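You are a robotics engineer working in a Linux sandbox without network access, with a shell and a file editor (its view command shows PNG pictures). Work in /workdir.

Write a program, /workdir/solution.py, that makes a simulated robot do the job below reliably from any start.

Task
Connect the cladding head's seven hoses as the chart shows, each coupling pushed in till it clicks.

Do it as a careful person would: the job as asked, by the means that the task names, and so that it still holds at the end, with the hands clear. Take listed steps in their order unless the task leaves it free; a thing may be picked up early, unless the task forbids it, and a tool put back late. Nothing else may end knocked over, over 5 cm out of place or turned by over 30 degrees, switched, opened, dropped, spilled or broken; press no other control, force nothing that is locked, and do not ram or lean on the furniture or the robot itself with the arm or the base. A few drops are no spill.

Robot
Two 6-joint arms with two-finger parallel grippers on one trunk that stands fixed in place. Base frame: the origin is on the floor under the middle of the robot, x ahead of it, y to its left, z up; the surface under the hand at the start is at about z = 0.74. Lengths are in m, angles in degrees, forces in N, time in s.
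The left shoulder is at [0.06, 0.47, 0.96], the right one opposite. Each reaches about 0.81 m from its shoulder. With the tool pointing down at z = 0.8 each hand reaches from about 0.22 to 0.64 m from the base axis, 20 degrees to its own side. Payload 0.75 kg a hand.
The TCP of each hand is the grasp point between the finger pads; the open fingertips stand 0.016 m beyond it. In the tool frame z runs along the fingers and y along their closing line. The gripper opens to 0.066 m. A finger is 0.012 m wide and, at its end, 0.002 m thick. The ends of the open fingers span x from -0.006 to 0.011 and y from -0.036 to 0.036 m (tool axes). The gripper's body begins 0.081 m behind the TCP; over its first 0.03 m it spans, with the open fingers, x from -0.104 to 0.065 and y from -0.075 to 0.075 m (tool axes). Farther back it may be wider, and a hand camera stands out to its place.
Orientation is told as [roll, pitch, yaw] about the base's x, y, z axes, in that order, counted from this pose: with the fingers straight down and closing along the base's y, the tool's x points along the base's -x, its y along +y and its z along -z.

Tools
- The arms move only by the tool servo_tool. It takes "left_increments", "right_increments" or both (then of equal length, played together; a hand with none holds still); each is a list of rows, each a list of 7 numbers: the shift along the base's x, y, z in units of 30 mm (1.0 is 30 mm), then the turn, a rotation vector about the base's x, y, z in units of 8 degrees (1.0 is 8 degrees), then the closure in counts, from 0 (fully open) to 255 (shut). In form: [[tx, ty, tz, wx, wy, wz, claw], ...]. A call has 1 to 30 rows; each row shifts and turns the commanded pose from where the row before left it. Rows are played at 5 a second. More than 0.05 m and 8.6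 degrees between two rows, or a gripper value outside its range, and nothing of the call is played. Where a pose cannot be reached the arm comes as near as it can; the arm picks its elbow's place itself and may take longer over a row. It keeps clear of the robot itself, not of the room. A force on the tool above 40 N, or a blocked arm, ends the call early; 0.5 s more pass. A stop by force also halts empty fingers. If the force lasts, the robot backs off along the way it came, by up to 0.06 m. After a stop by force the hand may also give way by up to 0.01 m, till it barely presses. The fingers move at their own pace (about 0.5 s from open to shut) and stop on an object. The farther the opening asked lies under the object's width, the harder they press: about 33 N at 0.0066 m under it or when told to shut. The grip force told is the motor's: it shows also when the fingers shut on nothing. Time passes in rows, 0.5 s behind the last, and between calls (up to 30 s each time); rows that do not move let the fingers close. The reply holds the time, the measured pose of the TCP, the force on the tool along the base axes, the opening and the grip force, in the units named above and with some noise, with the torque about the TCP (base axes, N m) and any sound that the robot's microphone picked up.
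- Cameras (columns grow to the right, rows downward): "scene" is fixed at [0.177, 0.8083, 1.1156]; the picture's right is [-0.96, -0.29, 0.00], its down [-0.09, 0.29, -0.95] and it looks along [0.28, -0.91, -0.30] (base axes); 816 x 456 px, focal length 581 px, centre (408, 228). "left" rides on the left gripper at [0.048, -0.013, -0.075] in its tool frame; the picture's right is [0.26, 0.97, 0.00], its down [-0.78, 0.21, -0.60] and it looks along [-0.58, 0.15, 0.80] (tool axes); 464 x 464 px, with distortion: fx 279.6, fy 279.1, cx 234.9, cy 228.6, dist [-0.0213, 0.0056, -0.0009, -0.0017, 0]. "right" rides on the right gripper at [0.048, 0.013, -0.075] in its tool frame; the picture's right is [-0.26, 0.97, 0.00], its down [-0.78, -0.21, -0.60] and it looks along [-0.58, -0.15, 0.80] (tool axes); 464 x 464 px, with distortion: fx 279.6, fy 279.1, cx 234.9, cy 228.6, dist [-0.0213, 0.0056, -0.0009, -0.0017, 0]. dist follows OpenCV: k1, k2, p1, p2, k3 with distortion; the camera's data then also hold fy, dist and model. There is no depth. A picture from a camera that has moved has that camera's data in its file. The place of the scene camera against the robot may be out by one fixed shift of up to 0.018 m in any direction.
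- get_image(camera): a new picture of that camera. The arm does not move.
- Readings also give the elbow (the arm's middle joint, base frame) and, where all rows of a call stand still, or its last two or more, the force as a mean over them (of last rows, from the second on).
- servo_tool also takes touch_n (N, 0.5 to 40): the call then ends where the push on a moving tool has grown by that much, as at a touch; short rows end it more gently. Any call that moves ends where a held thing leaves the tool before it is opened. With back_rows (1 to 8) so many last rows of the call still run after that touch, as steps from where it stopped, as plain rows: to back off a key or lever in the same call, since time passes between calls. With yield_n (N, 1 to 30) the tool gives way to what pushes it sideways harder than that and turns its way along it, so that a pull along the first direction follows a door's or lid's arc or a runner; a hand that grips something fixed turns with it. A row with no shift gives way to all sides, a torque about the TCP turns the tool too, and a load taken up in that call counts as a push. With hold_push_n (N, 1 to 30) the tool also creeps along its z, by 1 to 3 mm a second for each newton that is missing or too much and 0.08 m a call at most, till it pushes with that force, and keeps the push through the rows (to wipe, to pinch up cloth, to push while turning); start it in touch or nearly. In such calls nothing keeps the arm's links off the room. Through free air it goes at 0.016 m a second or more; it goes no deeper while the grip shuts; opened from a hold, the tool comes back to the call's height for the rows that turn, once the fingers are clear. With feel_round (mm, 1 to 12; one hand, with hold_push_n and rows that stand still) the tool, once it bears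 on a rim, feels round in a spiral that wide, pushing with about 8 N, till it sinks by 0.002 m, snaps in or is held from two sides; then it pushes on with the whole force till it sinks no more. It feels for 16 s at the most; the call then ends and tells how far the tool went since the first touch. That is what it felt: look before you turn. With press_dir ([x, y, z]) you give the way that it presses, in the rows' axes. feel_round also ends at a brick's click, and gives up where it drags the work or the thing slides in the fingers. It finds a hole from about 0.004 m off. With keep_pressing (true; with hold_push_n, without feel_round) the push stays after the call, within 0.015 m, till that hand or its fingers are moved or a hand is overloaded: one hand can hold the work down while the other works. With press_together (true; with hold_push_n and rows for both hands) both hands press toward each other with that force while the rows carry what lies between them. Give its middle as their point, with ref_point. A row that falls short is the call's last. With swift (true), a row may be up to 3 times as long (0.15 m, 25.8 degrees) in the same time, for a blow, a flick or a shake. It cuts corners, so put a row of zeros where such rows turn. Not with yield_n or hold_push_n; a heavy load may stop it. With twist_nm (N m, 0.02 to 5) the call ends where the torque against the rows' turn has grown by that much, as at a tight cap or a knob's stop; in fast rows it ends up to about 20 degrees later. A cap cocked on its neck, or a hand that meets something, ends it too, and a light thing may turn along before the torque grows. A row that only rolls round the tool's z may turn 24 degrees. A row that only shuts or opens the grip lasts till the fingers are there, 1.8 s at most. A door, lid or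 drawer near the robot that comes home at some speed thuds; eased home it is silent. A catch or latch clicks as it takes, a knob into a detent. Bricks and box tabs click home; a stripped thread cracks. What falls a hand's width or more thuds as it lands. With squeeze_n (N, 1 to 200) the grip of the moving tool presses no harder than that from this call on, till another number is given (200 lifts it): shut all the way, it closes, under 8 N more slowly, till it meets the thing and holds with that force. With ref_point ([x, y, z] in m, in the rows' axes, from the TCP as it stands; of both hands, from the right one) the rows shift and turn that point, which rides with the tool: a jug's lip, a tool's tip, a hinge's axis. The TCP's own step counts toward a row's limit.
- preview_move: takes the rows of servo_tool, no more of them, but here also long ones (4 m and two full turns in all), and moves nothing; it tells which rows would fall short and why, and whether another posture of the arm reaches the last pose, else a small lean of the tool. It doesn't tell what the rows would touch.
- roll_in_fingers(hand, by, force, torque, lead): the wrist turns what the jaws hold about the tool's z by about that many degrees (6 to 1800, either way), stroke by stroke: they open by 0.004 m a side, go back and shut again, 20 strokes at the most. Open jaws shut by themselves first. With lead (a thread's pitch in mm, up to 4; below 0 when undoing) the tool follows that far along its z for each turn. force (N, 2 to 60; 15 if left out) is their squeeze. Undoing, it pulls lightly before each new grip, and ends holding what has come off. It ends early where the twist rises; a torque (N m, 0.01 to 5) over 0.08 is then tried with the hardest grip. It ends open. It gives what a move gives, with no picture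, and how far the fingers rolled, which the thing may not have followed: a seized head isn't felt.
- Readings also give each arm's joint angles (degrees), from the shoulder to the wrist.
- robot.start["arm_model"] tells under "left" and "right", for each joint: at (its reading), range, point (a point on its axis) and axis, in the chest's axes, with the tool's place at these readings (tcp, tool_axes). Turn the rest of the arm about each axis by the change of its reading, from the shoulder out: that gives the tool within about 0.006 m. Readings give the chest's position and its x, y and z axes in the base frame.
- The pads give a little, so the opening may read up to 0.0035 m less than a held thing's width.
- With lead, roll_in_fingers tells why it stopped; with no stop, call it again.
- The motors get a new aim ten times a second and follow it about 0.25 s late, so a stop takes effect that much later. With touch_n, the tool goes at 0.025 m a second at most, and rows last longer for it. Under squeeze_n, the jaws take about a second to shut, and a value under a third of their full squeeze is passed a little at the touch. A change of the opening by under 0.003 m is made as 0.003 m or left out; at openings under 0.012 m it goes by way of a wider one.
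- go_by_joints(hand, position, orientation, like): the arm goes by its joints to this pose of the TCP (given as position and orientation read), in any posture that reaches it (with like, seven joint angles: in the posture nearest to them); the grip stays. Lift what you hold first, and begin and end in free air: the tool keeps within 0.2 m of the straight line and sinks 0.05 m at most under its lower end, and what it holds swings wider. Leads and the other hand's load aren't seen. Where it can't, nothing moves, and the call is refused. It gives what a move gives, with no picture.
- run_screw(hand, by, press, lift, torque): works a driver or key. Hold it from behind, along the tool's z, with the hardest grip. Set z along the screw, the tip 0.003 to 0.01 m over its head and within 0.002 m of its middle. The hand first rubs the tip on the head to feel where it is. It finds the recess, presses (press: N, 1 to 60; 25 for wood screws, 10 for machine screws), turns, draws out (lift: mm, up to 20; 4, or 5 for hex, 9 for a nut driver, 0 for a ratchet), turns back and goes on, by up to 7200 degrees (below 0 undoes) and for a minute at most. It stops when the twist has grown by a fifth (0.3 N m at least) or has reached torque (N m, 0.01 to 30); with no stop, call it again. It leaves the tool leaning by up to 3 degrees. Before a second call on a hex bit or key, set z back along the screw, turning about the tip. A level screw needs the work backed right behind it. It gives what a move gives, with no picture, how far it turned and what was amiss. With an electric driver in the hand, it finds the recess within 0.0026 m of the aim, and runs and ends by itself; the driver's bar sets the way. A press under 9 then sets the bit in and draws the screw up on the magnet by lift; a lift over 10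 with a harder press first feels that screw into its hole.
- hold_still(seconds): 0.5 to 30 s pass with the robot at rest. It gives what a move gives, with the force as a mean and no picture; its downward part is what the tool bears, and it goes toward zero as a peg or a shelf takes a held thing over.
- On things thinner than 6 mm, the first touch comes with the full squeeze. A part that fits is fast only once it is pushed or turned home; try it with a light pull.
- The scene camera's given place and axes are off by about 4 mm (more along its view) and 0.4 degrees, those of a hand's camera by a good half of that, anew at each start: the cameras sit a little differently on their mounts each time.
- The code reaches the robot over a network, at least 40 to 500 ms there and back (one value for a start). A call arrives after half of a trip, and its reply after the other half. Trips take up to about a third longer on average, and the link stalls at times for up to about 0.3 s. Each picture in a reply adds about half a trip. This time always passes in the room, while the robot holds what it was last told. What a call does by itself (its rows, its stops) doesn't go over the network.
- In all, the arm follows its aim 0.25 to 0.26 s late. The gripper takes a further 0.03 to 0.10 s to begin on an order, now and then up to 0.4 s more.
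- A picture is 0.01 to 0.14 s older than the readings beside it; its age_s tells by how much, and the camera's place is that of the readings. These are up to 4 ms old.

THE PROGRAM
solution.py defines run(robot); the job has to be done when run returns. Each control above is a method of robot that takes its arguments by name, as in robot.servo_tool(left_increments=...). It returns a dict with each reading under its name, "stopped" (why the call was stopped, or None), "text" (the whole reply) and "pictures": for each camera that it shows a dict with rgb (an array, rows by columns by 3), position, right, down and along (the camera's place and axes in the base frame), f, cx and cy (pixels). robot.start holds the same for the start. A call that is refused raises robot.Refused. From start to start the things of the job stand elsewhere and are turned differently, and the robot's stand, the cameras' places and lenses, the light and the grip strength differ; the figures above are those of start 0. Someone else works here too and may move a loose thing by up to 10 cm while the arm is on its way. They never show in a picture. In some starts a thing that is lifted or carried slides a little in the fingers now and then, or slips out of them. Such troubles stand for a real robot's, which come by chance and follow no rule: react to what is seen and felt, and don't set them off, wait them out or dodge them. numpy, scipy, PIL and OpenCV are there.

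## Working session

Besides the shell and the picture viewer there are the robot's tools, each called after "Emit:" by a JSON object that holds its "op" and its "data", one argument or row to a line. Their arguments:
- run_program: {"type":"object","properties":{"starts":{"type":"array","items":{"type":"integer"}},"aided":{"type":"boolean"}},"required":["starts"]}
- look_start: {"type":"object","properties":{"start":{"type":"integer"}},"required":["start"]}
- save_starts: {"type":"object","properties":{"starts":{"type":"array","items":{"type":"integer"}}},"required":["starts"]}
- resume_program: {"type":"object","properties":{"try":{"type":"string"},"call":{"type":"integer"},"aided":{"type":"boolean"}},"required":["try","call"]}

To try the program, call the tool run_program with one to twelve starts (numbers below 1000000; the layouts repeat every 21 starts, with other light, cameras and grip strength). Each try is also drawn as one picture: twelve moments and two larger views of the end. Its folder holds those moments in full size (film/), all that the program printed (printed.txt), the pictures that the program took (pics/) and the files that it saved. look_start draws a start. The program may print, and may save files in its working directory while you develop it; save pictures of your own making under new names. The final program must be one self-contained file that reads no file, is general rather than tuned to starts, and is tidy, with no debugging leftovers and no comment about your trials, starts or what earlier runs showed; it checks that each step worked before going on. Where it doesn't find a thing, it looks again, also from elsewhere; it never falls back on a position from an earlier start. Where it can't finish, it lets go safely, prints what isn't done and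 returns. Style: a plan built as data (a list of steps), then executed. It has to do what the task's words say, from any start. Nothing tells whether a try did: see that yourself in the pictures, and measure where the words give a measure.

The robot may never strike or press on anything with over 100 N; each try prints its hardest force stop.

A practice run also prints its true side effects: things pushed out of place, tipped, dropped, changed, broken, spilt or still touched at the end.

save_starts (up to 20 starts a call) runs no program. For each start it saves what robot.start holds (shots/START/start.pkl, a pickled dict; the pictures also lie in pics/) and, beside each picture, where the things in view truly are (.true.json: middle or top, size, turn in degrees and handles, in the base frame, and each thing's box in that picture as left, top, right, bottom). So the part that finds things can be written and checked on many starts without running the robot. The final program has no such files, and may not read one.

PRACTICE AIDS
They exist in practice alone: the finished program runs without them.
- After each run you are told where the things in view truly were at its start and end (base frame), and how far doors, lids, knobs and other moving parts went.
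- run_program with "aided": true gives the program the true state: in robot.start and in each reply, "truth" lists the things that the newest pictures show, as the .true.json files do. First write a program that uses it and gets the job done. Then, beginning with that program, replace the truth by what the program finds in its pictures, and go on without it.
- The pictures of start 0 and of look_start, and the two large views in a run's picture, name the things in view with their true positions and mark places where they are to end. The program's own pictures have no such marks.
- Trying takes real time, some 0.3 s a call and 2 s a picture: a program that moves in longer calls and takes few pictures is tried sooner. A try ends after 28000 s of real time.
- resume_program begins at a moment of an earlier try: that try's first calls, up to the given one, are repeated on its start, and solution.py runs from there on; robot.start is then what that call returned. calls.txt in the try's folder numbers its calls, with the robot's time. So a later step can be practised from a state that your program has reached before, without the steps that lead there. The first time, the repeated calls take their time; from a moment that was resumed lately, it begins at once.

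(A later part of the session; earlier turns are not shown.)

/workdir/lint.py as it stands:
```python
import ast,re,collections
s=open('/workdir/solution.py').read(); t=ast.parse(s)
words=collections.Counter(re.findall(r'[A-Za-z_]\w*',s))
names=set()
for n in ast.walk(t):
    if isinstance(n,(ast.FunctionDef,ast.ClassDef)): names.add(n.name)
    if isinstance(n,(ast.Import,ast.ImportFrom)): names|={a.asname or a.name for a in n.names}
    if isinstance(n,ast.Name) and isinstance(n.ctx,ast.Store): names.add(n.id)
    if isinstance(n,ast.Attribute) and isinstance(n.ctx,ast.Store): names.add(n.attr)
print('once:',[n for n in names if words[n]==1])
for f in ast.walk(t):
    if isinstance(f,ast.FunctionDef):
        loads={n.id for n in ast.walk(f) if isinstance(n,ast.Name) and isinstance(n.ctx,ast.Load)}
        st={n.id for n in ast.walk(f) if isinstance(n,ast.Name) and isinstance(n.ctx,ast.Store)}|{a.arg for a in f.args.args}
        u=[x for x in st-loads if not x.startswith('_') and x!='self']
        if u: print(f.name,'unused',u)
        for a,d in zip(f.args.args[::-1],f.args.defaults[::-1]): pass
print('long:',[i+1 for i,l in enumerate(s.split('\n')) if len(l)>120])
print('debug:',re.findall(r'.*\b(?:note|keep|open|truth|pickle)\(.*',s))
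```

Emit:
{"op": "run_program", "data": {
  "starts": [2112,2113,2114,2115,2116,2117,2118,2119,2120,2100,2101,2102],
  "aided": false
}}

```text
start 2112: the program ran to its end; ended at 1150 s after 1027 calls; force stops 0; side effects: none; picture: runs/036_start2112/film.png
truly, at the start (base frame, m): white hose middle [0.27, 0.323, 0.744]; white hose coupling middle [0.396, 0.323, 0.747], turned -102.0 degrees; white hose coupling middle [0.385, 0.27, 0.747], turned -102.0 degrees; white hose middle [0.373, 0.246, 0.748]; white hose coupling middle [0.483, 0.299, 0.747], turned -73.0 degrees; white hose coupling middle [0.499, 0.247, 0.747], turned -73.0 degrees; white hose middle [0.342, -0.074, 0.744]; white hose coupling middle [0.429, 0.017, 0.747], turned -56.0 degrees; white hose coupling middle [0.459, -0.027, 0.747], turned -56.0 degrees; white hose middle [0.388, -0.199, 0.749]; white hose coupling middle [0.514, -0.178, 0.747], turned -93.0 degrees; white hose coupling middle [0.507, -0.245, 0.747], turned -96.0 degrees; blue hose middle [0.401, -0.186, 0.749]; blue hose coupling middle [0.486, -0.092, 0.747], turned -53.0 degrees; blue hose coupling middle [0.517, -0.138, 0.747], turned -56.0 degrees; red hose middle [0.317, -0.26, 0.747]
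truly, at the end (base frame, m): white hose middle [0.416, 0.12, 0.762]; white hose coupling middle [0.533, 0.206, 0.778], turned -89.0 degrees; white hose coupling middle [0.533, 0.039, 0.778], turned -91.0 degrees; white hose middle [0.435, 0.141, 0.76]; white hose coupling middle [0.533, 0.282, 0.778], turned -88.0 degrees; white hose coupling middle [0.533, 0.001, 0.778], turned -92.0 degrees; white hose middle [0.428, 0.199, 0.76]; white hose coupling middle [0.533, 0.32, 0.778], turned -88.0 degrees; white hose coupling middle [0.533, 0.077, 0.778], turned -92.0 degrees; white hose middle [0.414, 0.176, 0.762]; white hose coupling middle [0.533, 0.244, 0.778], turned -90.0 degrees; white hose coupling middle [0.533, 0.114, 0.778], turned -88.0 degrees; blue hose middle [0.416, -0.12, 0.767]; blue hose coupling middle [0.533, -0.038, 0.778], turned -89.0 degrees; blue hose coupling middle [0.533, -0.205, 0.778], turned -91.0 degrees; red hose middle [0.432, -0.16, 0.768]
Could not start one end of the blue hose from COLD to IN this time: no loose blue coupling can be taken up
All seven hoses are connected.

start 2113: the program ran to its end; ended at 1153 s after 1066 calls; force stops 0; side effects: none; picture: runs/036_start2113/film.png
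truly, at the start (base frame, m): white hose middle [0.3, 0.319, 0.744]; white hose coupling middle [0.424, 0.336, 0.747], turned -94.0 degrees; white hose coupling middle [0.42, 0.282, 0.747], turned -94.0 degrees; white hose middle [0.291, 0.233, 0.744]; white hose coupling middle [0.415, 0.207, 0.747], turned -115.0 degrees; white hose coupling middle [0.392, 0.158, 0.747], turned -115.0 degrees; white hose middle [0.334, -0.072, 0.744]; white hose coupling middle [0.455, -0.039, 0.747], turned -87.0 degrees; white hose coupling middle [0.458, -0.093, 0.747], turned -87.0 degrees; white hose middle [0.281, -0.307, 0.746]; white hose coupling middle [0.387, -0.246, 0.747], turned -71.0 degrees; white hose coupling middle [0.402, -0.277, 0.747], turned -65.0 degrees; blue hose middle [0.381, -0.24, 0.744]; blue hose coupling middle [0.493, -0.18, 0.747], turned -75.0 degrees; blue hose coupling middle [0.506, -0.233, 0.747], turned -73.0 degrees; red hose middle [0.394, -0.336, 0.746]
truly, at the end (base frame, m): white hose middle [0.417, 0.072, 0.762]; white hose coupling middle [0.533, 0.156, 0.778], turned -88.0 degrees; white hose coupling middle [0.533, -0.012, 0.778], turned -91.0 degrees; white hose middle [0.428, 0.147, 0.76]; white hose coupling middle [0.533, 0.27, 0.778], turned -88.0 degrees; white hose coupling middle [0.533, 0.027, 0.778], turned -92.0 degrees; white hose middle [0.436, 0.091, 0.76]; white hose coupling middle [0.533, 0.232, 0.778], turned -88.0 degrees; white hose coupling middle [0.533, -0.049, 0.778], turned -92.0 degrees; white hose middle [0.413, 0.128, 0.763]; white hose coupling middle [0.533, 0.194, 0.778], turned -89.0 degrees; white hose coupling middle [0.533, 0.064, 0.778], turned -90.0 degrees; blue hose middle [0.417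, -0.171, 0.76]; blue hose coupling middle [0.533, -0.088, 0.778], turned -90.0 degrees; blue hose coupling middle [0.533, -0.255, 0.778], turned -91.0 degrees; red hose middle [0.415, -0.214, 0.78]
Could not start the other end of the green hose from ARGON to GAS this time: the coupling has shifted too far in the fingers
Could not start one end of the white hose from 4 to C this time: the coupling slipped out of the fingers
All seven hoses are connected.

start 2114: the program ran to its end; ended at 1151 s after 1002 calls; force stops 0; side effects: none; picture: runs/036_start2114/film.png
truly, at the start (base frame, m): white hose middle [0.33, 0.326, 0.745]; white hose coupling middle [0.452, 0.32, 0.747], turned -80.0 degrees; white hose middle [0.336, 0.27, 0.745]; white hose coupling middle [0.457, 0.23, 0.747], turned -119.0 degrees; white hose coupling middle [0.428, 0.187, 0.747], turned -120.0 degrees; white hose middle [0.368, 0.031, 0.745]; white hose coupling middle [0.488, 0.019, 0.747], turned -108.0 degrees; white hose coupling middle [0.486, -0.012, 0.747], turned -100.0 degrees; white hose middle [0.348, -0.181, 0.744]; white hose coupling middle [0.473, -0.168, 0.747], turned -96.0 degrees; white hose coupling middle [0.467, -0.221, 0.747], turned -96.0 degrees; blue hose middle [0.303, -0.096, 0.744]; blue hose coupling middle [0.424, -0.065, 0.747], turned -88.0 degrees; blue hose coupling middle [0.426, -0.119, 0.747], turned -88.0 degrees; red hose middle [0.277, -0.4, 0.744]; red hose coupling middle [0.366, -0.311, 0.747], turned -57.0 degrees
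truly, at the end (base frame, m): white hose middle [0.417, 0.122, 0.762]; white hose coupling middle [0.533, 0.206, 0.778], turned -89.0 degrees; white hose coupling middle [0.533, 0.038, 0.778], turned -91.0 degrees; white hose middle [0.437, 0.14, 0.761]; white hose coupling middle [0.533, 0.282, 0.778], turned -89.0 degrees; white hose coupling middle [0.533, 0.001, 0.778], turned -93.0 degrees; white hose middle [0.428, 0.198, 0.763]; white hose coupling middle [0.533, 0.077, 0.778], turned 88.0 degrees; white hose coupling middle [0.533, 0.32, 0.778], turned 92.0 degrees; white hose middle [0.424, 0.178, 0.768]; white hose coupling middle [0.533, 0.114, 0.778], turned -90.0 degrees; white hose coupling middle [0.533, 0.244, 0.778], turned -89.0 degrees; blue hose middle [0.416, -0.121, 0.763]; blue hose coupling middle [0.533, -0.038, 0.778], turned -89.0 degrees; red hose middle [0.416, -0.158, 0.763]; red hose coupling middle [0.533, -0.076, 0.777], turned -90.0 degrees
All seven hoses are connected.

start 2115: the program ran to its end; ended at 1339 s after 979 calls; force stops 0; side effects: none; picture: runs/036_start2115/film.png
truly, at the start (base frame, m): white hose middle [0.26, 0.344, 0.744]; white hose coupling middle [0.385, 0.325, 0.747], turned -111.0 degrees; white hose coupling middle [0.365, 0.275, 0.747], turned -111.0 degrees; white hose middle [0.365, 0.249, 0.746]; white hose coupling middle [0.486, 0.268, 0.747], turned -90.0 degrees; white hose coupling middle [0.486, 0.214, 0.747], turned -90.0 degrees; white hose middle [0.3, -0.01, 0.744]; white hose coupling middle [0.424, 0.009, 0.747], turned -94.0 degrees; white hose coupling middle [0.421, -0.045, 0.747], turned -94.0 degrees; white hose middle [0.303, -0.222, 0.744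]; white hose coupling middle [0.422, -0.181, 0.747], turned -83.0 degrees; white hose coupling middle [0.428, -0.234, 0.747], turned -83.0 degrees; blue hose middle [0.389, -0.081, 0.748]; blue hose coupling middle [0.487, -0.002, 0.747], turned -63.0 degrees; blue hose coupling middle [0.511, -0.051, 0.747], turned -63.0 degrees; red hose middle [0.408, -0.367, 0.744]
truly, at the end (base frame, m): white hose middle [0.417, 0.121, 0.763]; white hose coupling middle [0.533, 0.206, 0.778], turned -90.0 degrees; white hose coupling middle [0.533, 0.038, 0.778], turned -92.0 degrees; white hose middle [0.436, 0.142, 0.76]; white hose coupling middle [0.533, 0.282, 0.778], turned -88.0 degrees; white hose coupling middle [0.533, 0.0, 0.778], turned -90.0 degrees; white hose middle [0.428, 0.198, 0.76]; white hose coupling middle [0.533, 0.32, 0.778], turned -89.0 degrees; white hose coupling middle [0.533, 0.076, 0.778], turned -92.0 degrees; white hose middle [0.414, 0.179, 0.762]; white hose coupling middle [0.533, 0.244, 0.778], turned -90.0 degrees; white hose coupling middle [0.533, 0.114, 0.778], turned -90.0 degrees; blue hose middle [0.417, -0.12, 0.764]; blue hose coupling middle [0.533, -0.038, 0.778], turned -89.0 degrees; red hose middle [0.416, -0.16, 0.77]; red hose coupling middle [0.533, -0.076, 0.778], turned -91.0 degrees
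All seven hoses are connected.

start 2116: the program ran to its end; ended at 1187 s after 1027 calls; force stops 0; side effects: none; picture: runs/036_start2116/film.png
truly, at the start (base frame, m): white hose middle [0.345, 0.279, 0.744]; white hose coupling middle [0.452, 0.345, 0.747], turned -71.0 degrees; white hose coupling middle [0.47, 0.294, 0.747], turned -71.0 degrees; white hose middle [0.284, 0.188, 0.744]; white hose coupling middle [0.393, 0.25, 0.747], turned -73.0 degrees; white hose coupling middle [0.409, 0.198, 0.747], turned -73.0 degrees; white hose middle [0.328, 0.029, 0.744]; white hose coupling middle [0.454, 0.02, 0.747], turned -106.0 degrees; white hose coupling middle [0.439, -0.03, 0.747], turned -105.0 degrees; white hose middle [0.337, -0.192, 0.744]; white hose coupling middle [0.463, -0.182, 0.747], turned -98.0 degrees; white hose coupling middle [0.455, -0.236, 0.747], turned -98.0 degrees; blue hose middle [0.382, -0.075, 0.744]; blue hose coupling middle [0.503, -0.041, 0.747], turned -86.0 degrees; blue hose coupling middle [0.506, -0.094, 0.747], turned -86.0 degrees; red hose middle [0.286, -0.395, 0.744]
truly, at the end (base frame, m): white hose middle [0.438, 0.139, 0.76]; white hose coupling middle [0.533, 0.282, 0.778], turned -88.0 degrees; white hose coupling middle [0.533, 0.001, 0.778], turned -92.0 degrees; white hose middle [0.428, 0.198, 0.76]; white hose coupling middle [0.533, 0.32, 0.778], turned -89.0 degrees; white hose coupling middle [0.533, 0.076, 0.778], turned -90.0 degrees; white hose middle [0.417, 0.121, 0.762]; white hose coupling middle [0.533, 0.206, 0.778], turned -89.0 degrees; white hose coupling middle [0.533, 0.038, 0.778], turned -91.0 degrees; white hose middle [0.413, 0.178,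 0.764]; white hose coupling middle [0.533, 0.244, 0.778], turned -89.0 degrees; white hose coupling middle [0.533, 0.114, 0.778], turned -88.0 degrees; blue hose middle [0.417, -0.121, 0.76]; blue hose coupling middle [0.533, -0.038, 0.778], turned -89.0 degrees; blue hose coupling middle [0.533, -0.206, 0.777], turned -91.0 degrees; red hose middle [0.416, -0.169, 0.771]
Could not start one end of the white hose from 1 to B this time: the coupling slipped out of the fingers
Could not start the other end of the white hose from 4 to C this time: the coupling slipped out of the fingers
All seven hoses are connected.

start 2117: the program ran to its end; ended at 1379 s after 1168 calls; force stops 0; side effects: none; picture: runs/036_start2117/film.png
truly, at the start (base frame, m): white hose middle [0.386, 0.269, 0.744]; white hose coupling middle [0.479, 0.352, 0.747], turned -63.0 degrees; white hose coupling middle [0.508, 0.306, 0.747], turned -60.0 degrees; white hose middle [0.323, 0.238, 0.746]; white hose coupling middle [0.449, 0.228, 0.747], turned -105.0 degrees; white hose coupling middle [0.435, 0.185, 0.747], turned -102.0 degrees; white hose middle [0.365, 0.043, 0.746]; white hose coupling middle [0.486, 0.023, 0.747], turned -112.0 degrees; white hose coupling middle [0.473, -0.023, 0.747], turned -111.0 degrees; white hose middle [0.294, -0.221, 0.744]; white hose coupling middle [0.409, -0.169, 0.747], turned -78.0 degrees; white hose coupling middle [0.42, -0.222, 0.747], turned -78.0 degrees; blue hose middle [0.394, -0.09, 0.744]; blue hose coupling middle [0.514, -0.129, 0.747], turned -120.0 degrees; blue hose coupling middle [0.487, -0.175, 0.747], turned -120.0 degrees; red hose middle [0.469, -0.451, 0.744]
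truly, at the end (base frame, m): white hose middle [0.436, 0.141, 0.761]; white hose coupling middle [0.533, 0.282, 0.778], turned -88.0 degrees; white hose coupling middle [0.533, 0.001, 0.778], turned -92.0 degrees; white hose middle [0.416, 0.12, 0.763]; white hose coupling middle [0.533, 0.206, 0.778], turned -89.0 degrees; white hose coupling middle [0.533, 0.038, 0.778], turned -90.0 degrees; white hose middle [0.427, 0.196, 0.761]; white hose coupling middle [0.533, 0.32, 0.778], turned -88.0 degrees; white hose coupling middle [0.533, 0.076, 0.778], turned -92.0 degrees; white hose middle [0.416, 0.193, 0.767]; white hose coupling middle [0.533, 0.114, 0.778], turned 91.0 degrees; white hose coupling middle [0.533, 0.244, 0.778], turned 94.0 degrees; blue hose middle [0.416, -0.121, 0.762]; blue hose coupling middle [0.533, -0.038, 0.778], turned -89.0 degrees; blue hose coupling middle [0.533, -0.206, 0.778], turned -91.0 degrees; red hose middle [0.416, -0.16, 0.763]
Could not start one end of the white hose from 4 to C this time: stopped in row 8 (left hand): the held thing left the tool
Could not start one end of the white hose from 4 to C this time: the coupling has shifted too far in the fingers
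Could not start one end of the white hose from 4 to C this time: the coupling slipped out of the fingers
Could not start one end of the blue hose from COLD to IN this time: no loose blue coupling can be taken up
All seven hoses are connected.

start 2118: the program ran to its end; ended at 1583 s after 1046 calls; force stops 0; side effects: none; picture: runs/036_start2118/film.png
truly, at the start (base frame, m): white hose middle [0.311, 0.457, 0.746]; white hose coupling middle [0.415, 0.386, 0.747], turned 70.0 degrees; white hose coupling middle [0.44, 0.45, 0.747], turned 75.0 degrees; white hose middle [0.33, 0.292, 0.744]; white hose coupling middle [0.451, 0.263, 0.747], turned -115.0 degrees; white hose coupling middle [0.43, 0.214, 0.747], turned -116.0 degrees; white hose middle [0.35, -0.008, 0.744]; white hose coupling middle [0.473, 0.02, 0.747], turned -89.0 degrees; white hose coupling middle [0.473, -0.034, 0.747], turned -89.0 degrees; white hose middle [0.288, -0.252, 0.745]; white hose coupling middle [0.391, -0.176, 0.747], turned -64.0 degrees; white hose coupling middle [0.413, -0.233, 0.747], turned -69.0 degrees; blue hose middle [0.388, -0.166, 0.744]; blue hose coupling middle [0.494, -0.098, 0.747], turned -70.0 degrees; blue hose coupling middle [0.513, -0.149, 0.747], turned -70.0 degrees; red hose middle [0.375, -0.334, 0.744]
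truly, at the end (base frame, m): white hose middle [0.417, 0.123, 0.766]; white hose coupling middle [0.533, 0.039, 0.778], turned 89.0 degrees; white hose coupling middle [0.533, 0.206, 0.778], turned 90.0 degrees; white hose middle [0.428, 0.198, 0.76]; white hose coupling middle [0.533, 0.32, 0.778], turned -89.0 degrees; white hose coupling middle [0.533, 0.076, 0.778], turned -91.0 degrees; white hose middle [0.437, 0.141, 0.76]; white hose coupling middle [0.533, 0.282, 0.778], turned -88.0 degrees; white hose coupling middle [0.533, 0.001, 0.778], turned -91.0 degrees; white hose middle [0.414, 0.178, 0.762]; white hose coupling middle [0.533, 0.244, 0.778], turned -89.0 degrees; white hose coupling middle [0.533, 0.114, 0.778], turned -91.0 degrees; blue hose middle [0.417, -0.12, 0.76]; blue hose coupling middle [0.533, -0.038, 0.778], turned -90.0 degrees; blue hose coupling middle [0.533, -0.206, 0.778], turned -91.0 degrees; red hose middle [0.417, -0.159, 0.764]
Could not start the other end of the blue hose from COLD to IN this time: the hose's free end can't be taken up
All seven hoses are connected.

start 2119: the program ran to its end; ended at 1211 s after 1076 calls; force stops 0; side effects: none; picture: runs/036_start2119/film.png
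truly, at the start (base frame, m): white hose middle [0.389, 0.408, 0.744]; white hose coupling middle [0.502, 0.463, 0.747], turned -76.0 degrees; white hose coupling middle [0.515, 0.411, 0.747], turned -76.0 degrees; white hose middle [0.299, 0.334, 0.744]; white hose coupling middle [0.424, 0.351, 0.747], turned -92.0 degrees; white hose coupling middle [0.419, 0.299, 0.747], turned -95.0 degrees; white hose middle [0.303, 0.109, 0.744]; white hose coupling middle [0.426, 0.105, 0.747], turned -102.0 degrees; white hose coupling middle [0.422, 0.085, 0.747], turned -89.0 degrees; white hose middle [0.287, -0.062, 0.744]; white hose coupling middle [0.411, -0.082, 0.747], turned -112.0 degrees; white hose coupling middle [0.392, -0.133, 0.747], turned -112.0 degrees; blue hose middle [0.333, 0.035, 0.744]; blue hose coupling middle [0.458, 0.029, 0.747], turned -105.0 degrees; blue hose coupling middle [0.444, -0.023, 0.747], turned -105.0 degrees; red hose middle [0.34, -0.205, 0.744]
truly, at the end (base frame, m): white hose middle [0.436, 0.241, 0.761]; white hose coupling middle [0.533, 0.382, 0.778], turned -88.0 degrees; white hose coupling middle [0.533, 0.1, 0.778], turned -92.0 degrees; white hose middle [0.417, 0.221, 0.762]; white hose coupling middle [0.533, 0.306, 0.778], turned -89.0 degrees; white hose coupling middle [0.533, 0.138, 0.778], turned -90.0 degrees; white hose middle [0.428, 0.297, 0.759]; white hose coupling middle [0.533, 0.419, 0.778], turned -88.0 degrees; white hose coupling middle [0.533, 0.176, 0.778], turned -92.0 degrees; white hose middle [0.413, 0.277, 0.765]; white hose coupling middle [0.533, 0.344, 0.778], turned -89.0 degrees; blue hose middle [0.416, -0.023, 0.762]; blue hose coupling middle [0.533, 0.062, 0.778], turned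 -89.0 degrees; blue hose coupling middle [0.533, -0.106, 0.778], turned -90.0 degrees; red hose middle [0.417, -0.06, 0.764]; red hose coupling middle [0.533, 0.024, 0.778], turned -89.0 degrees
Could not start one end of the white hose from 4 to C this time: the coupling can't be made out in the fingers
Could not start one end of the white hose from 4 to C this time: the coupling has shifted too far in the fingers
Could not start the other end of the white hose from 4 to C this time: the coupling slipped out of the fingers
Could not start one end of the white hose from 3 to A this time: stopped in row 7 (left hand): the arm was blocked
All seven hoses are connected.

start 2120: the program ran to its end; ended at 1142 s after 952 calls; force stops 0; side effects: none; picture: runs/036_start2120/film.png
truly, at the start (base frame, m): white hose middle [0.288, 0.423, 0.744]; white hose coupling middle [0.413, 0.418, 0.747], turned -105.0 degrees; white hose coupling middle [0.4, 0.366, 0.747], turned -105.0 degrees; white hose middle [0.35, 0.258, 0.744]; white hose coupling middle [0.469, 0.297, 0.747], turned -84.0 degrees; white hose coupling middle [0.475, 0.243, 0.747], turned -84.0 degrees; white hose middle [0.338, 0.046, 0.744]; white hose coupling middle [0.463, 0.066, 0.747], turned -93.0 degrees; white hose coupling middle [0.459, 0.012, 0.747], turned -93.0 degrees; white hose middle [0.359, -0.169, 0.744]; white hose coupling middle [0.483, -0.154, 0.747], turned -96.0 degrees; white hose coupling middle [0.478, -0.208, 0.747], turned -96.0 degrees; blue hose middle [0.308, -0.042, 0.744]; blue hose coupling middle [0.434, -0.039, 0.747], turned -101.0 degrees; blue hose coupling middle [0.424, -0.092, 0.747], turned -101.0 degrees; red hose middle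 [0.3, -0.294, 0.744]
truly, at the end (base frame, m): white hose middle [0.417, 0.171, 0.762]; white hose coupling middle [0.533, 0.256, 0.778], turned -89.0 degrees; white hose coupling middle [0.533, 0.088, 0.778], turned -91.0 degrees; white hose middle [0.437, 0.19, 0.76]; white hose coupling middle [0.533, 0.331, 0.778], turned -88.0 degrees; white hose coupling middle [0.533, 0.051, 0.778], turned -92.0 degrees; white hose middle [0.428, 0.247, 0.76]; white hose coupling middle [0.533, 0.37, 0.778], turned -89.0 degrees; white hose coupling middle [0.533, 0.126, 0.778], turned -92.0 degrees; white hose middle [0.414, 0.229, 0.762]; white hose coupling middle [0.533, 0.294, 0.778], turned -89.0 degrees; white hose coupling middle [0.533, 0.164, 0.778], turned -88.0 degrees; blue hose middle [0.417, -0.071, 0.761]; blue hose coupling middle [0.533, 0.012, 0.778], turned -88.0 degrees; blue hose coupling middle [0.533, -0.156, 0.778], turned -91.0 degrees; red hose middle [0.416, -0.109, 0.765]
All seven hoses are connected.

start 2100: the program ran to its end; ended at 1550 s after 1088 calls; force stops 0; side effects: none; picture: runs/036_start2100/film.png
truly, at the start (base frame, m): white hose middle [0.355, 0.31, 0.744]; white hose coupling middle [0.48, 0.326, 0.747], turned -95.0 degrees; white hose coupling middle [0.475, 0.272, 0.747], turned -95.0 degrees; white hose middle [0.382, 0.116, 0.748]; white hose coupling middle [0.429, 0.229, 0.747], turned -33.0 degrees; white hose coupling middle [0.443, 0.222, 0.747], turned -21.0 degrees; white hose middle [0.331, 0.006, 0.744]; white hose coupling middle [0.451, -0.034, 0.747], turned -121.0 degrees; white hose coupling middle [0.423, -0.08, 0.747], turned -121.0 degrees; white hose middle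 [0.352, -0.303, 0.744]; white hose coupling middle [0.462, -0.248, 0.747], turned -70.0 degrees; white hose coupling middle [0.481, -0.299, 0.747], turned -70.0 degrees; blue hose middle [0.29, -0.142, 0.744]; blue hose coupling middle [0.415, -0.136, 0.747], turned -100.0 degrees; blue hose coupling middle [0.406, -0.189, 0.747], turned -100.0 degrees; red hose middle [0.274, -0.379, 0.744]
truly, at the end (base frame, m): white hose middle [0.428, 0.146, 0.76]; white hose coupling middle [0.533, 0.027, 0.778], turned -92.0 degrees; white hose middle [0.416, 0.072, 0.765]; white hose coupling middle [0.533, -0.012, 0.778], turned 89.0 degrees; white hose middle [0.436, 0.091, 0.761]; white hose coupling middle [0.533, -0.049, 0.778], turned -92.0 degrees; white hose middle [0.423, 0.126, 0.769]; white hose coupling middle [0.533, 0.064, 0.778], turned -91.0 degrees; blue hose middle [0.416, -0.171, 0.762]; blue hose coupling middle [0.533, -0.088, 0.778], turned -89.0 degrees; blue hose coupling middle [0.533, -0.255, 0.778], turned -91.0 degrees; red hose middle [0.416, -0.209, 0.765]; red hose coupling middle [0.533, -0.126, 0.778], turned -91.0 degrees; red hose coupling middle [0.533, -0.293, 0.778], turned -92.0 degrees; green hose middle [0.417, -0.247, 0.76]; green hose coupling middle [0.533, -0.164, 0.778], turned -89.0 degrees
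Could not start one end of the white hose from 4 to C this time: the port is out of reach with this hold
Could not start the other end of the white hose from 4 to C this time: a place is out of reach
All seven hoses are connected.

start 2101: the program ran to its end; ended at 1075 s after 985 calls; force stops 1, the hardest at 44 N; side effects: none; picture: runs/036_start2101/film.png
truly, at the start (base frame, m): white hose middle [0.296, 0.316, 0.745]; white hose coupling middle [0.386, 0.388, 0.749], turned 138.0 degrees; white hose coupling middle [0.414, 0.352, 0.747], turned 102.0 degrees; white hose middle [0.375, 0.238, 0.744]; white hose coupling middle [0.501, 0.238, 0.747], turned -101.0 degrees; white hose coupling middle [0.489, 0.185, 0.747], turned -103.0 degrees; white hose middle [0.297, 0.02, 0.744]; white hose coupling middle [0.42, 0.049, 0.747], turned -89.0 degrees; white hose coupling middle [0.421, -0.005, 0.747], turned -89.0 degrees; white hose middle [0.317, -0.174, 0.744]; white hose coupling middle [0.437, -0.21, 0.747], turned -119.0 degrees; white hose coupling middle [0.411, -0.257, 0.747], turned -119.0 degrees; blue hose middle [0.365, -0.069, 0.744]; blue hose coupling middle [0.489, -0.046, 0.747], turned -92.0 degrees; blue hose coupling middle [0.487, -0.1, 0.747], turned -92.0 degrees; red hose middle [0.39, -0.306, 0.744]
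truly, at the end (base frame, m): white hose middle [0.428, 0.197, 0.762]; white hose coupling middle [0.533, 0.076, 0.778], turned 88.0 degrees; white hose coupling middle [0.533, 0.32, 0.778], turned 92.0 degrees; white hose middle [0.437, 0.14, 0.761]; white hose coupling middle [0.533, 0.282, 0.778], turned -88.0 degrees; white hose coupling middle [0.533, 0.001, 0.778], turned -93.0 degrees; white hose middle [0.417, 0.121, 0.762]; white hose coupling middle [0.533, 0.206, 0.778], turned -89.0 degrees; white hose coupling middle [0.533, 0.038, 0.778], turned -91.0 degrees; white hose middle [0.424, 0.181, 0.766]; white hose coupling middle [0.533, 0.114, 0.778], turned -92.0 degrees; white hose coupling middle [0.533, 0.244, 0.778], turned -88.0 degrees; blue hose middle [0.416, -0.12, 0.762]; blue hose coupling middle [0.533, -0.038, 0.778], turned -90.0 degrees; blue hose coupling middle [0.533, -0.206, 0.778], turned -91.0 degrees; red hose middle [0.417, -0.164, 0.763]
Could not start the other end of the blue hose from COLD to IN this time: stopped in row 5 (right hand): the held thing left the tool
All seven hoses are connected.

start 2102: the program ran to its end; ended at 1151 s after 999 calls; force stops 0; side effects: none; picture: runs/036_start2102/film.png
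truly, at the start (base frame, m): white hose middle [0.321, 0.402, 0.744]; white hose coupling middle [0.416, 0.484, 0.747], turned -62.0 degrees; white hose coupling middle [0.442, 0.437, 0.747], turned -62.0 degrees; white hose middle [0.285, 0.325, 0.746]; white hose coupling middle [0.399, 0.353, 0.749], turned 114.0 degrees; white hose coupling middle [0.408, 0.323, 0.747], turned 82.0 degrees; white hose middle [0.386, 0.06, 0.744]; white hose coupling middle [0.502, 0.109, 0.747], turned -78.0 degrees; white hose coupling middle [0.513, 0.056, 0.747], turned -81.0 degrees; white hose middle [0.384, -0.172, 0.744]; white hose coupling middle [0.474, -0.085, 0.747], turned -58.0 degrees; white hose coupling middle [0.503, -0.131, 0.747], turned -58.0 degrees; blue hose middle [0.309, -0.026, 0.744]; blue hose coupling middle [0.427, 0.006, 0.747], turned -88.0 degrees; blue hose coupling middle [0.434, -0.024, 0.747], turned -78.0 degrees; red hose middle [0.429, -0.313, 0.744]
truly, at the end (base frame, m): white hose middle [0.427, 0.297, 0.761]; white hose coupling middle [0.533, 0.419, 0.778], turned -88.0 degrees; white hose middle [0.43, 0.223, 0.766]; white hose coupling middle [0.533, 0.306, 0.778], turned 91.0 degrees; white hose middle [0.437, 0.241, 0.76]; white hose coupling middle [0.533, 0.382, 0.778], turned -88.0 degrees; white hose coupling middle [0.533, 0.1, 0.778], turned -91.0 degrees; white hose middle [0.413, 0.278, 0.767]; white hose coupling middle [0.533, 0.344, 0.778], turned -89.0 degrees; blue hose middle [0.417, -0.022, 0.761]; blue hose coupling middle [0.533, 0.062, 0.778], turned -89.0 degrees; blue hose coupling middle [0.533, -0.106, 0.778], turned -91.0 degrees; red hose middle [0.416, -0.058, 0.763]; red hose coupling middle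 [0.533, 0.024, 0.778], turned -91.0 degrees; red hose coupling middle [0.533, -0.144, 0.778], turned -91.0 degrees; green hose middle [0.417, -0.101, 0.762]
Could not start one end of the white hose from 4 to C this time: the coupling has shifted too far in the fingers
Could not start one end of the blue hose from COLD to IN this time: stopped in row 4 (right hand): the held thing left the tool
All seven hoses are connected.
```

```bash
cd /workdir && cat > t_fin.py <<'E'
import sys,glob,re,cv2,numpy as np
rows=[]
for d in sorted(glob.glob(f'/workdir/runs/{sys.argv[1]}_*'))[int(sys.argv[2]):int(sys.argv[3])]:
    fs=sorted(glob.glob(d+'/pics/*.png'),key=lambda f:int(re.findall(r'/(\d+)_[a-z]+\.png',f)[0]))[-14:]
    t=[]
    for i in (1,2,5,7,9,12):
        im=cv2.imread(fs[i])[:260,40:400]; im=cv2.resize(im,None,fx=0.75,fy=0.75,interpolation=cv2.INTER_AREA)[::-1,::-1].copy()
        cv2.putText(im,d[-4:],(3,190),0,0.45,(0,255,255),1); t.append(im)
    rows.append(np.hstack(t))
cv2.imwrite(sys.argv[4],np.vstack(rows))
E
python3 t_fin.py 036 0 6 tmp/a.png; python3 t_fin.py 036 6 12 tmp/b.png
```

```text
(no output)
```

View /workdir/tmp/a.png

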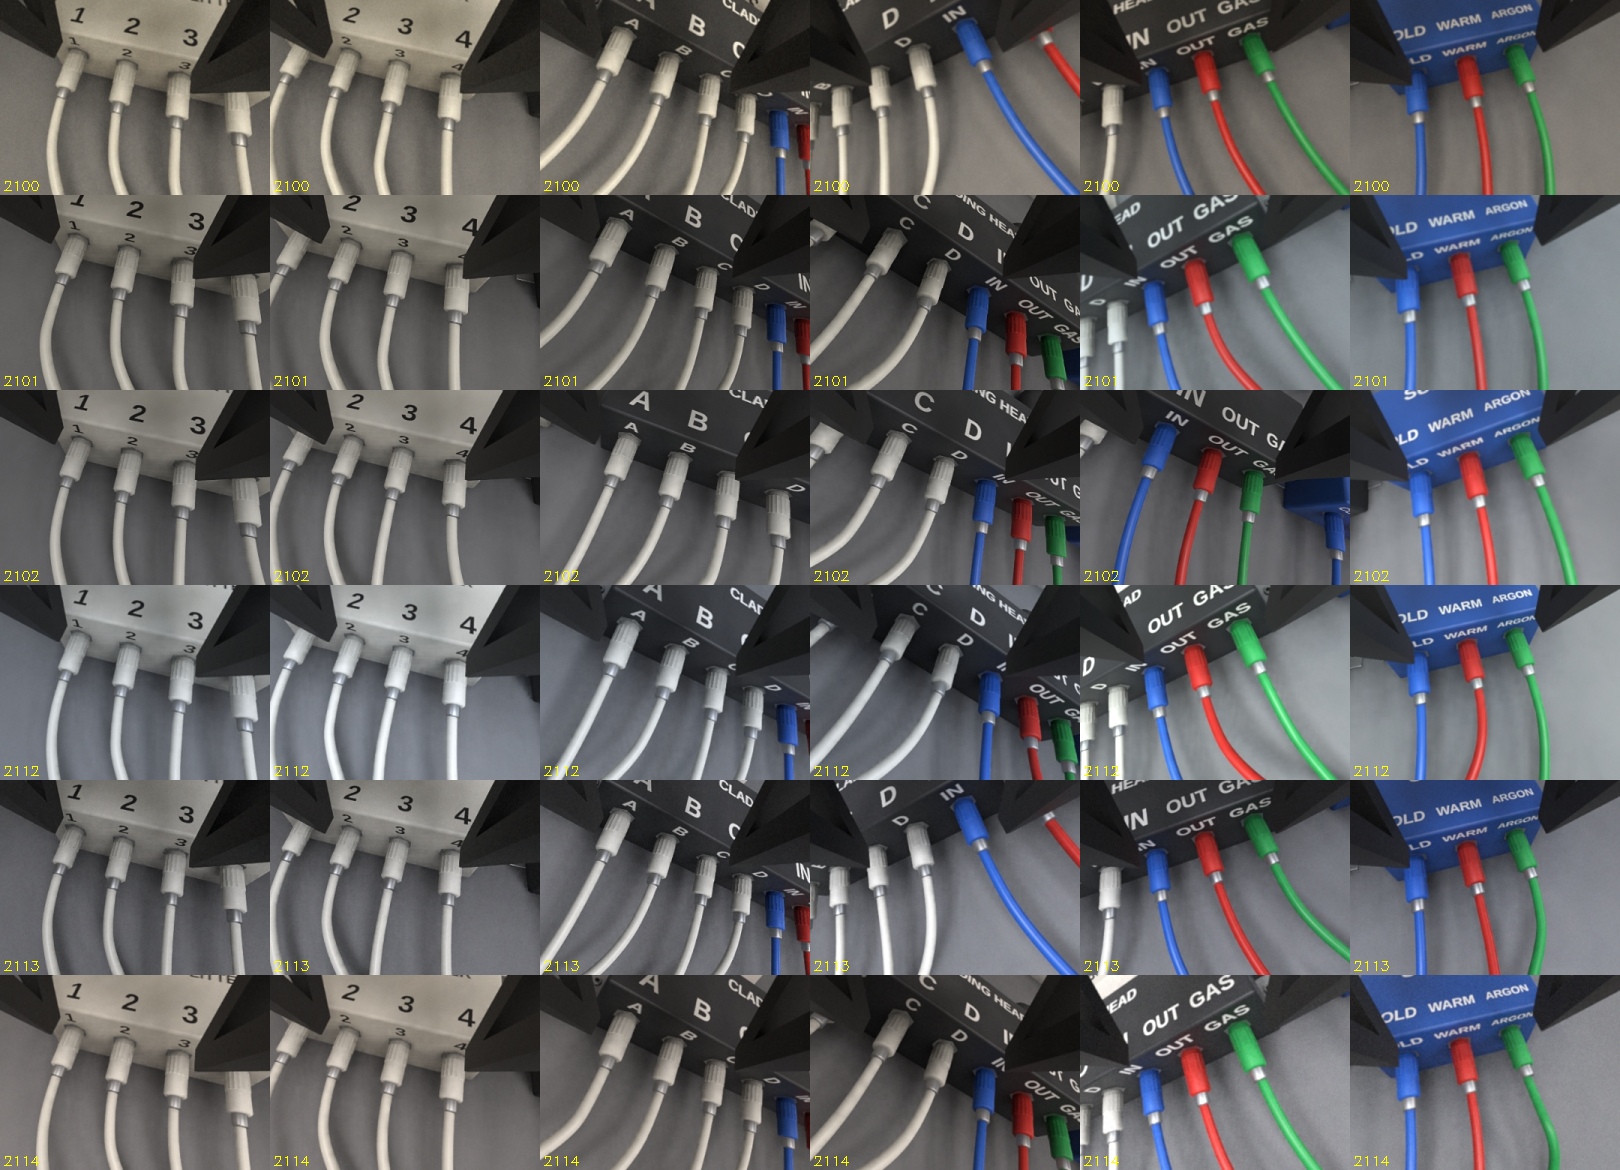

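View /workdir/tmp/b.png

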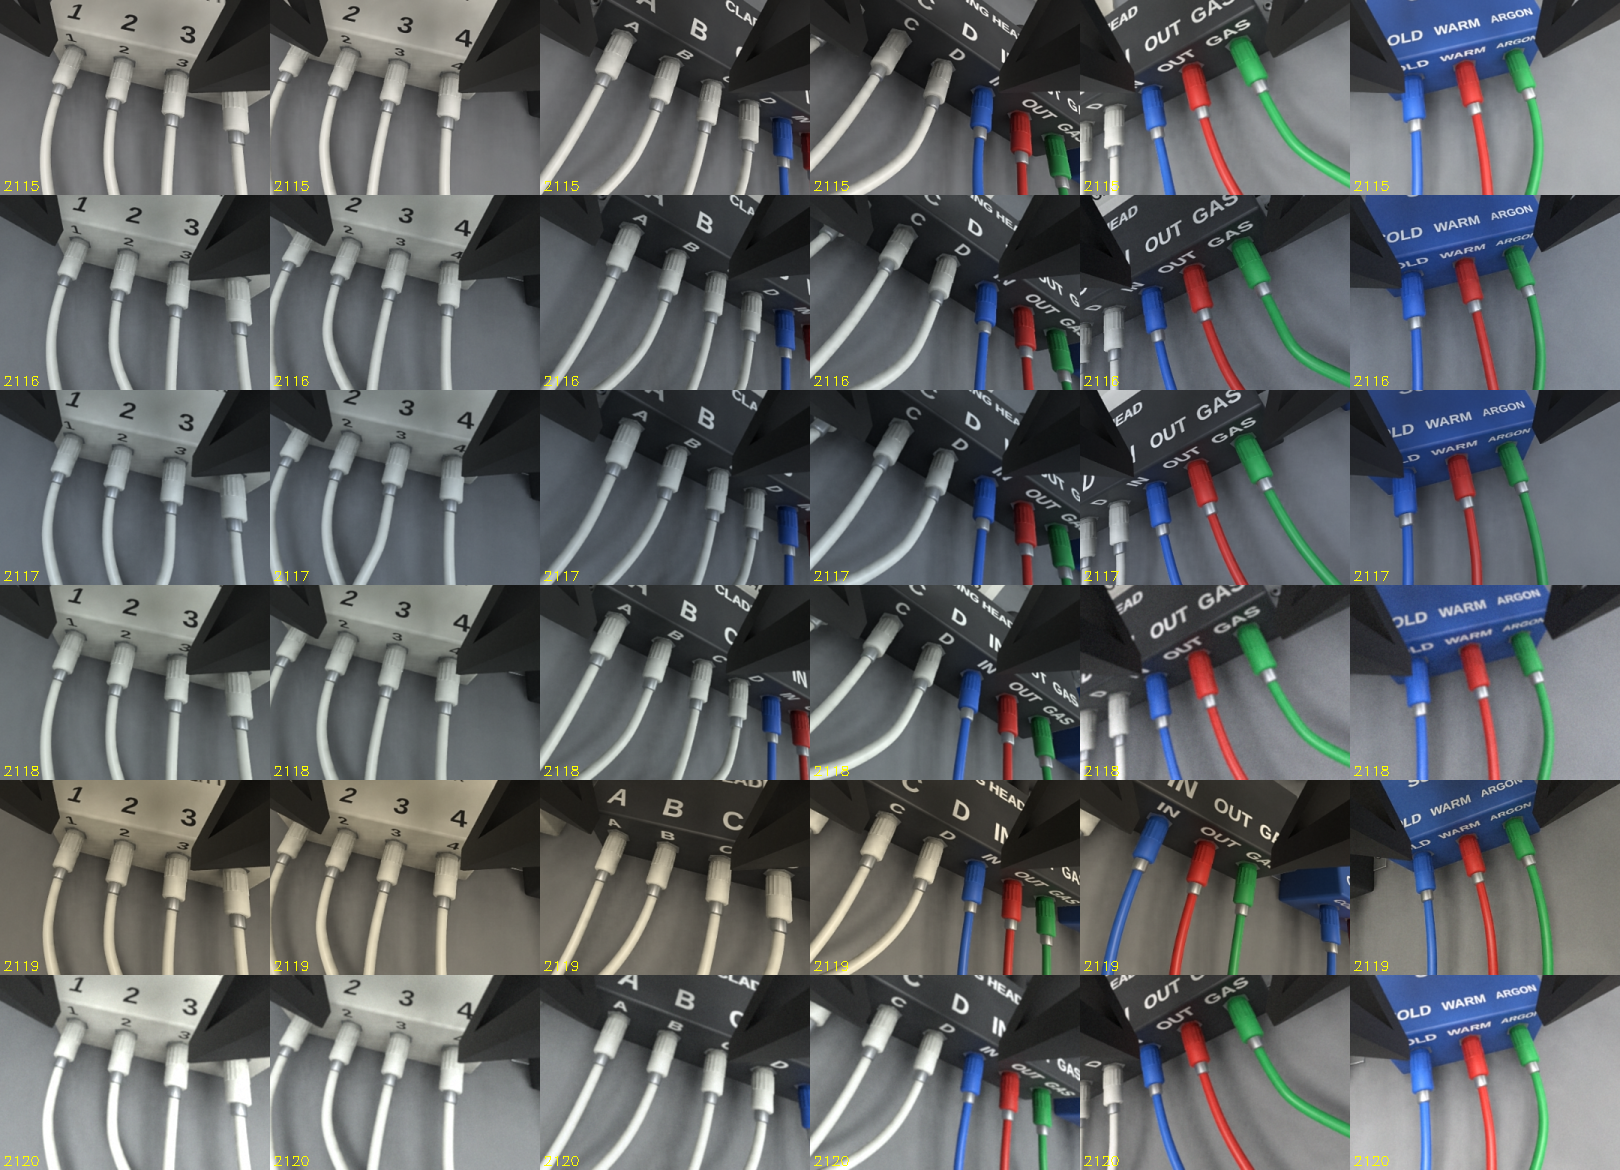

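```bash
cd /workdir && cmp solution.py old/final_c.py && echo same && wc -l solution.py && python3 lint.py; ls | head -80
```

```text
same
2081 solution.py
once: ['__str__']
long: []
debug: []
__pycache__
build.py
dev.py
devhook.py
dv.py
ev.sh
exp10.py
exp11.py
exp6.py
exp7.py
exp8.py
exp9.py
explib.py
lint.py
mont.py
n.sh
old
parts
pics
res.sh
resume.py
runs
shots
sol.py
solution.py
start0
t_b.py
t_blk.py
t_blk2.py
t_c.py
t_c2.py
t_c3.py
t_cal.py
t_cov.py
t_curl.py
t_dep.py
t_dep2.py
t_dep3.py
t_dep4.py
t_e2.py
t_e3.py
t_e4.py
t_e5.py
t_end.py
t_ent.py
t_fin.py
t_held.py
t_held2.py
t_land.py
t_m.py
t_p.py
t_r.py
t_s.py
t_snap.py
t_stat.py
t_trk.py
t_v.py
tmp
```

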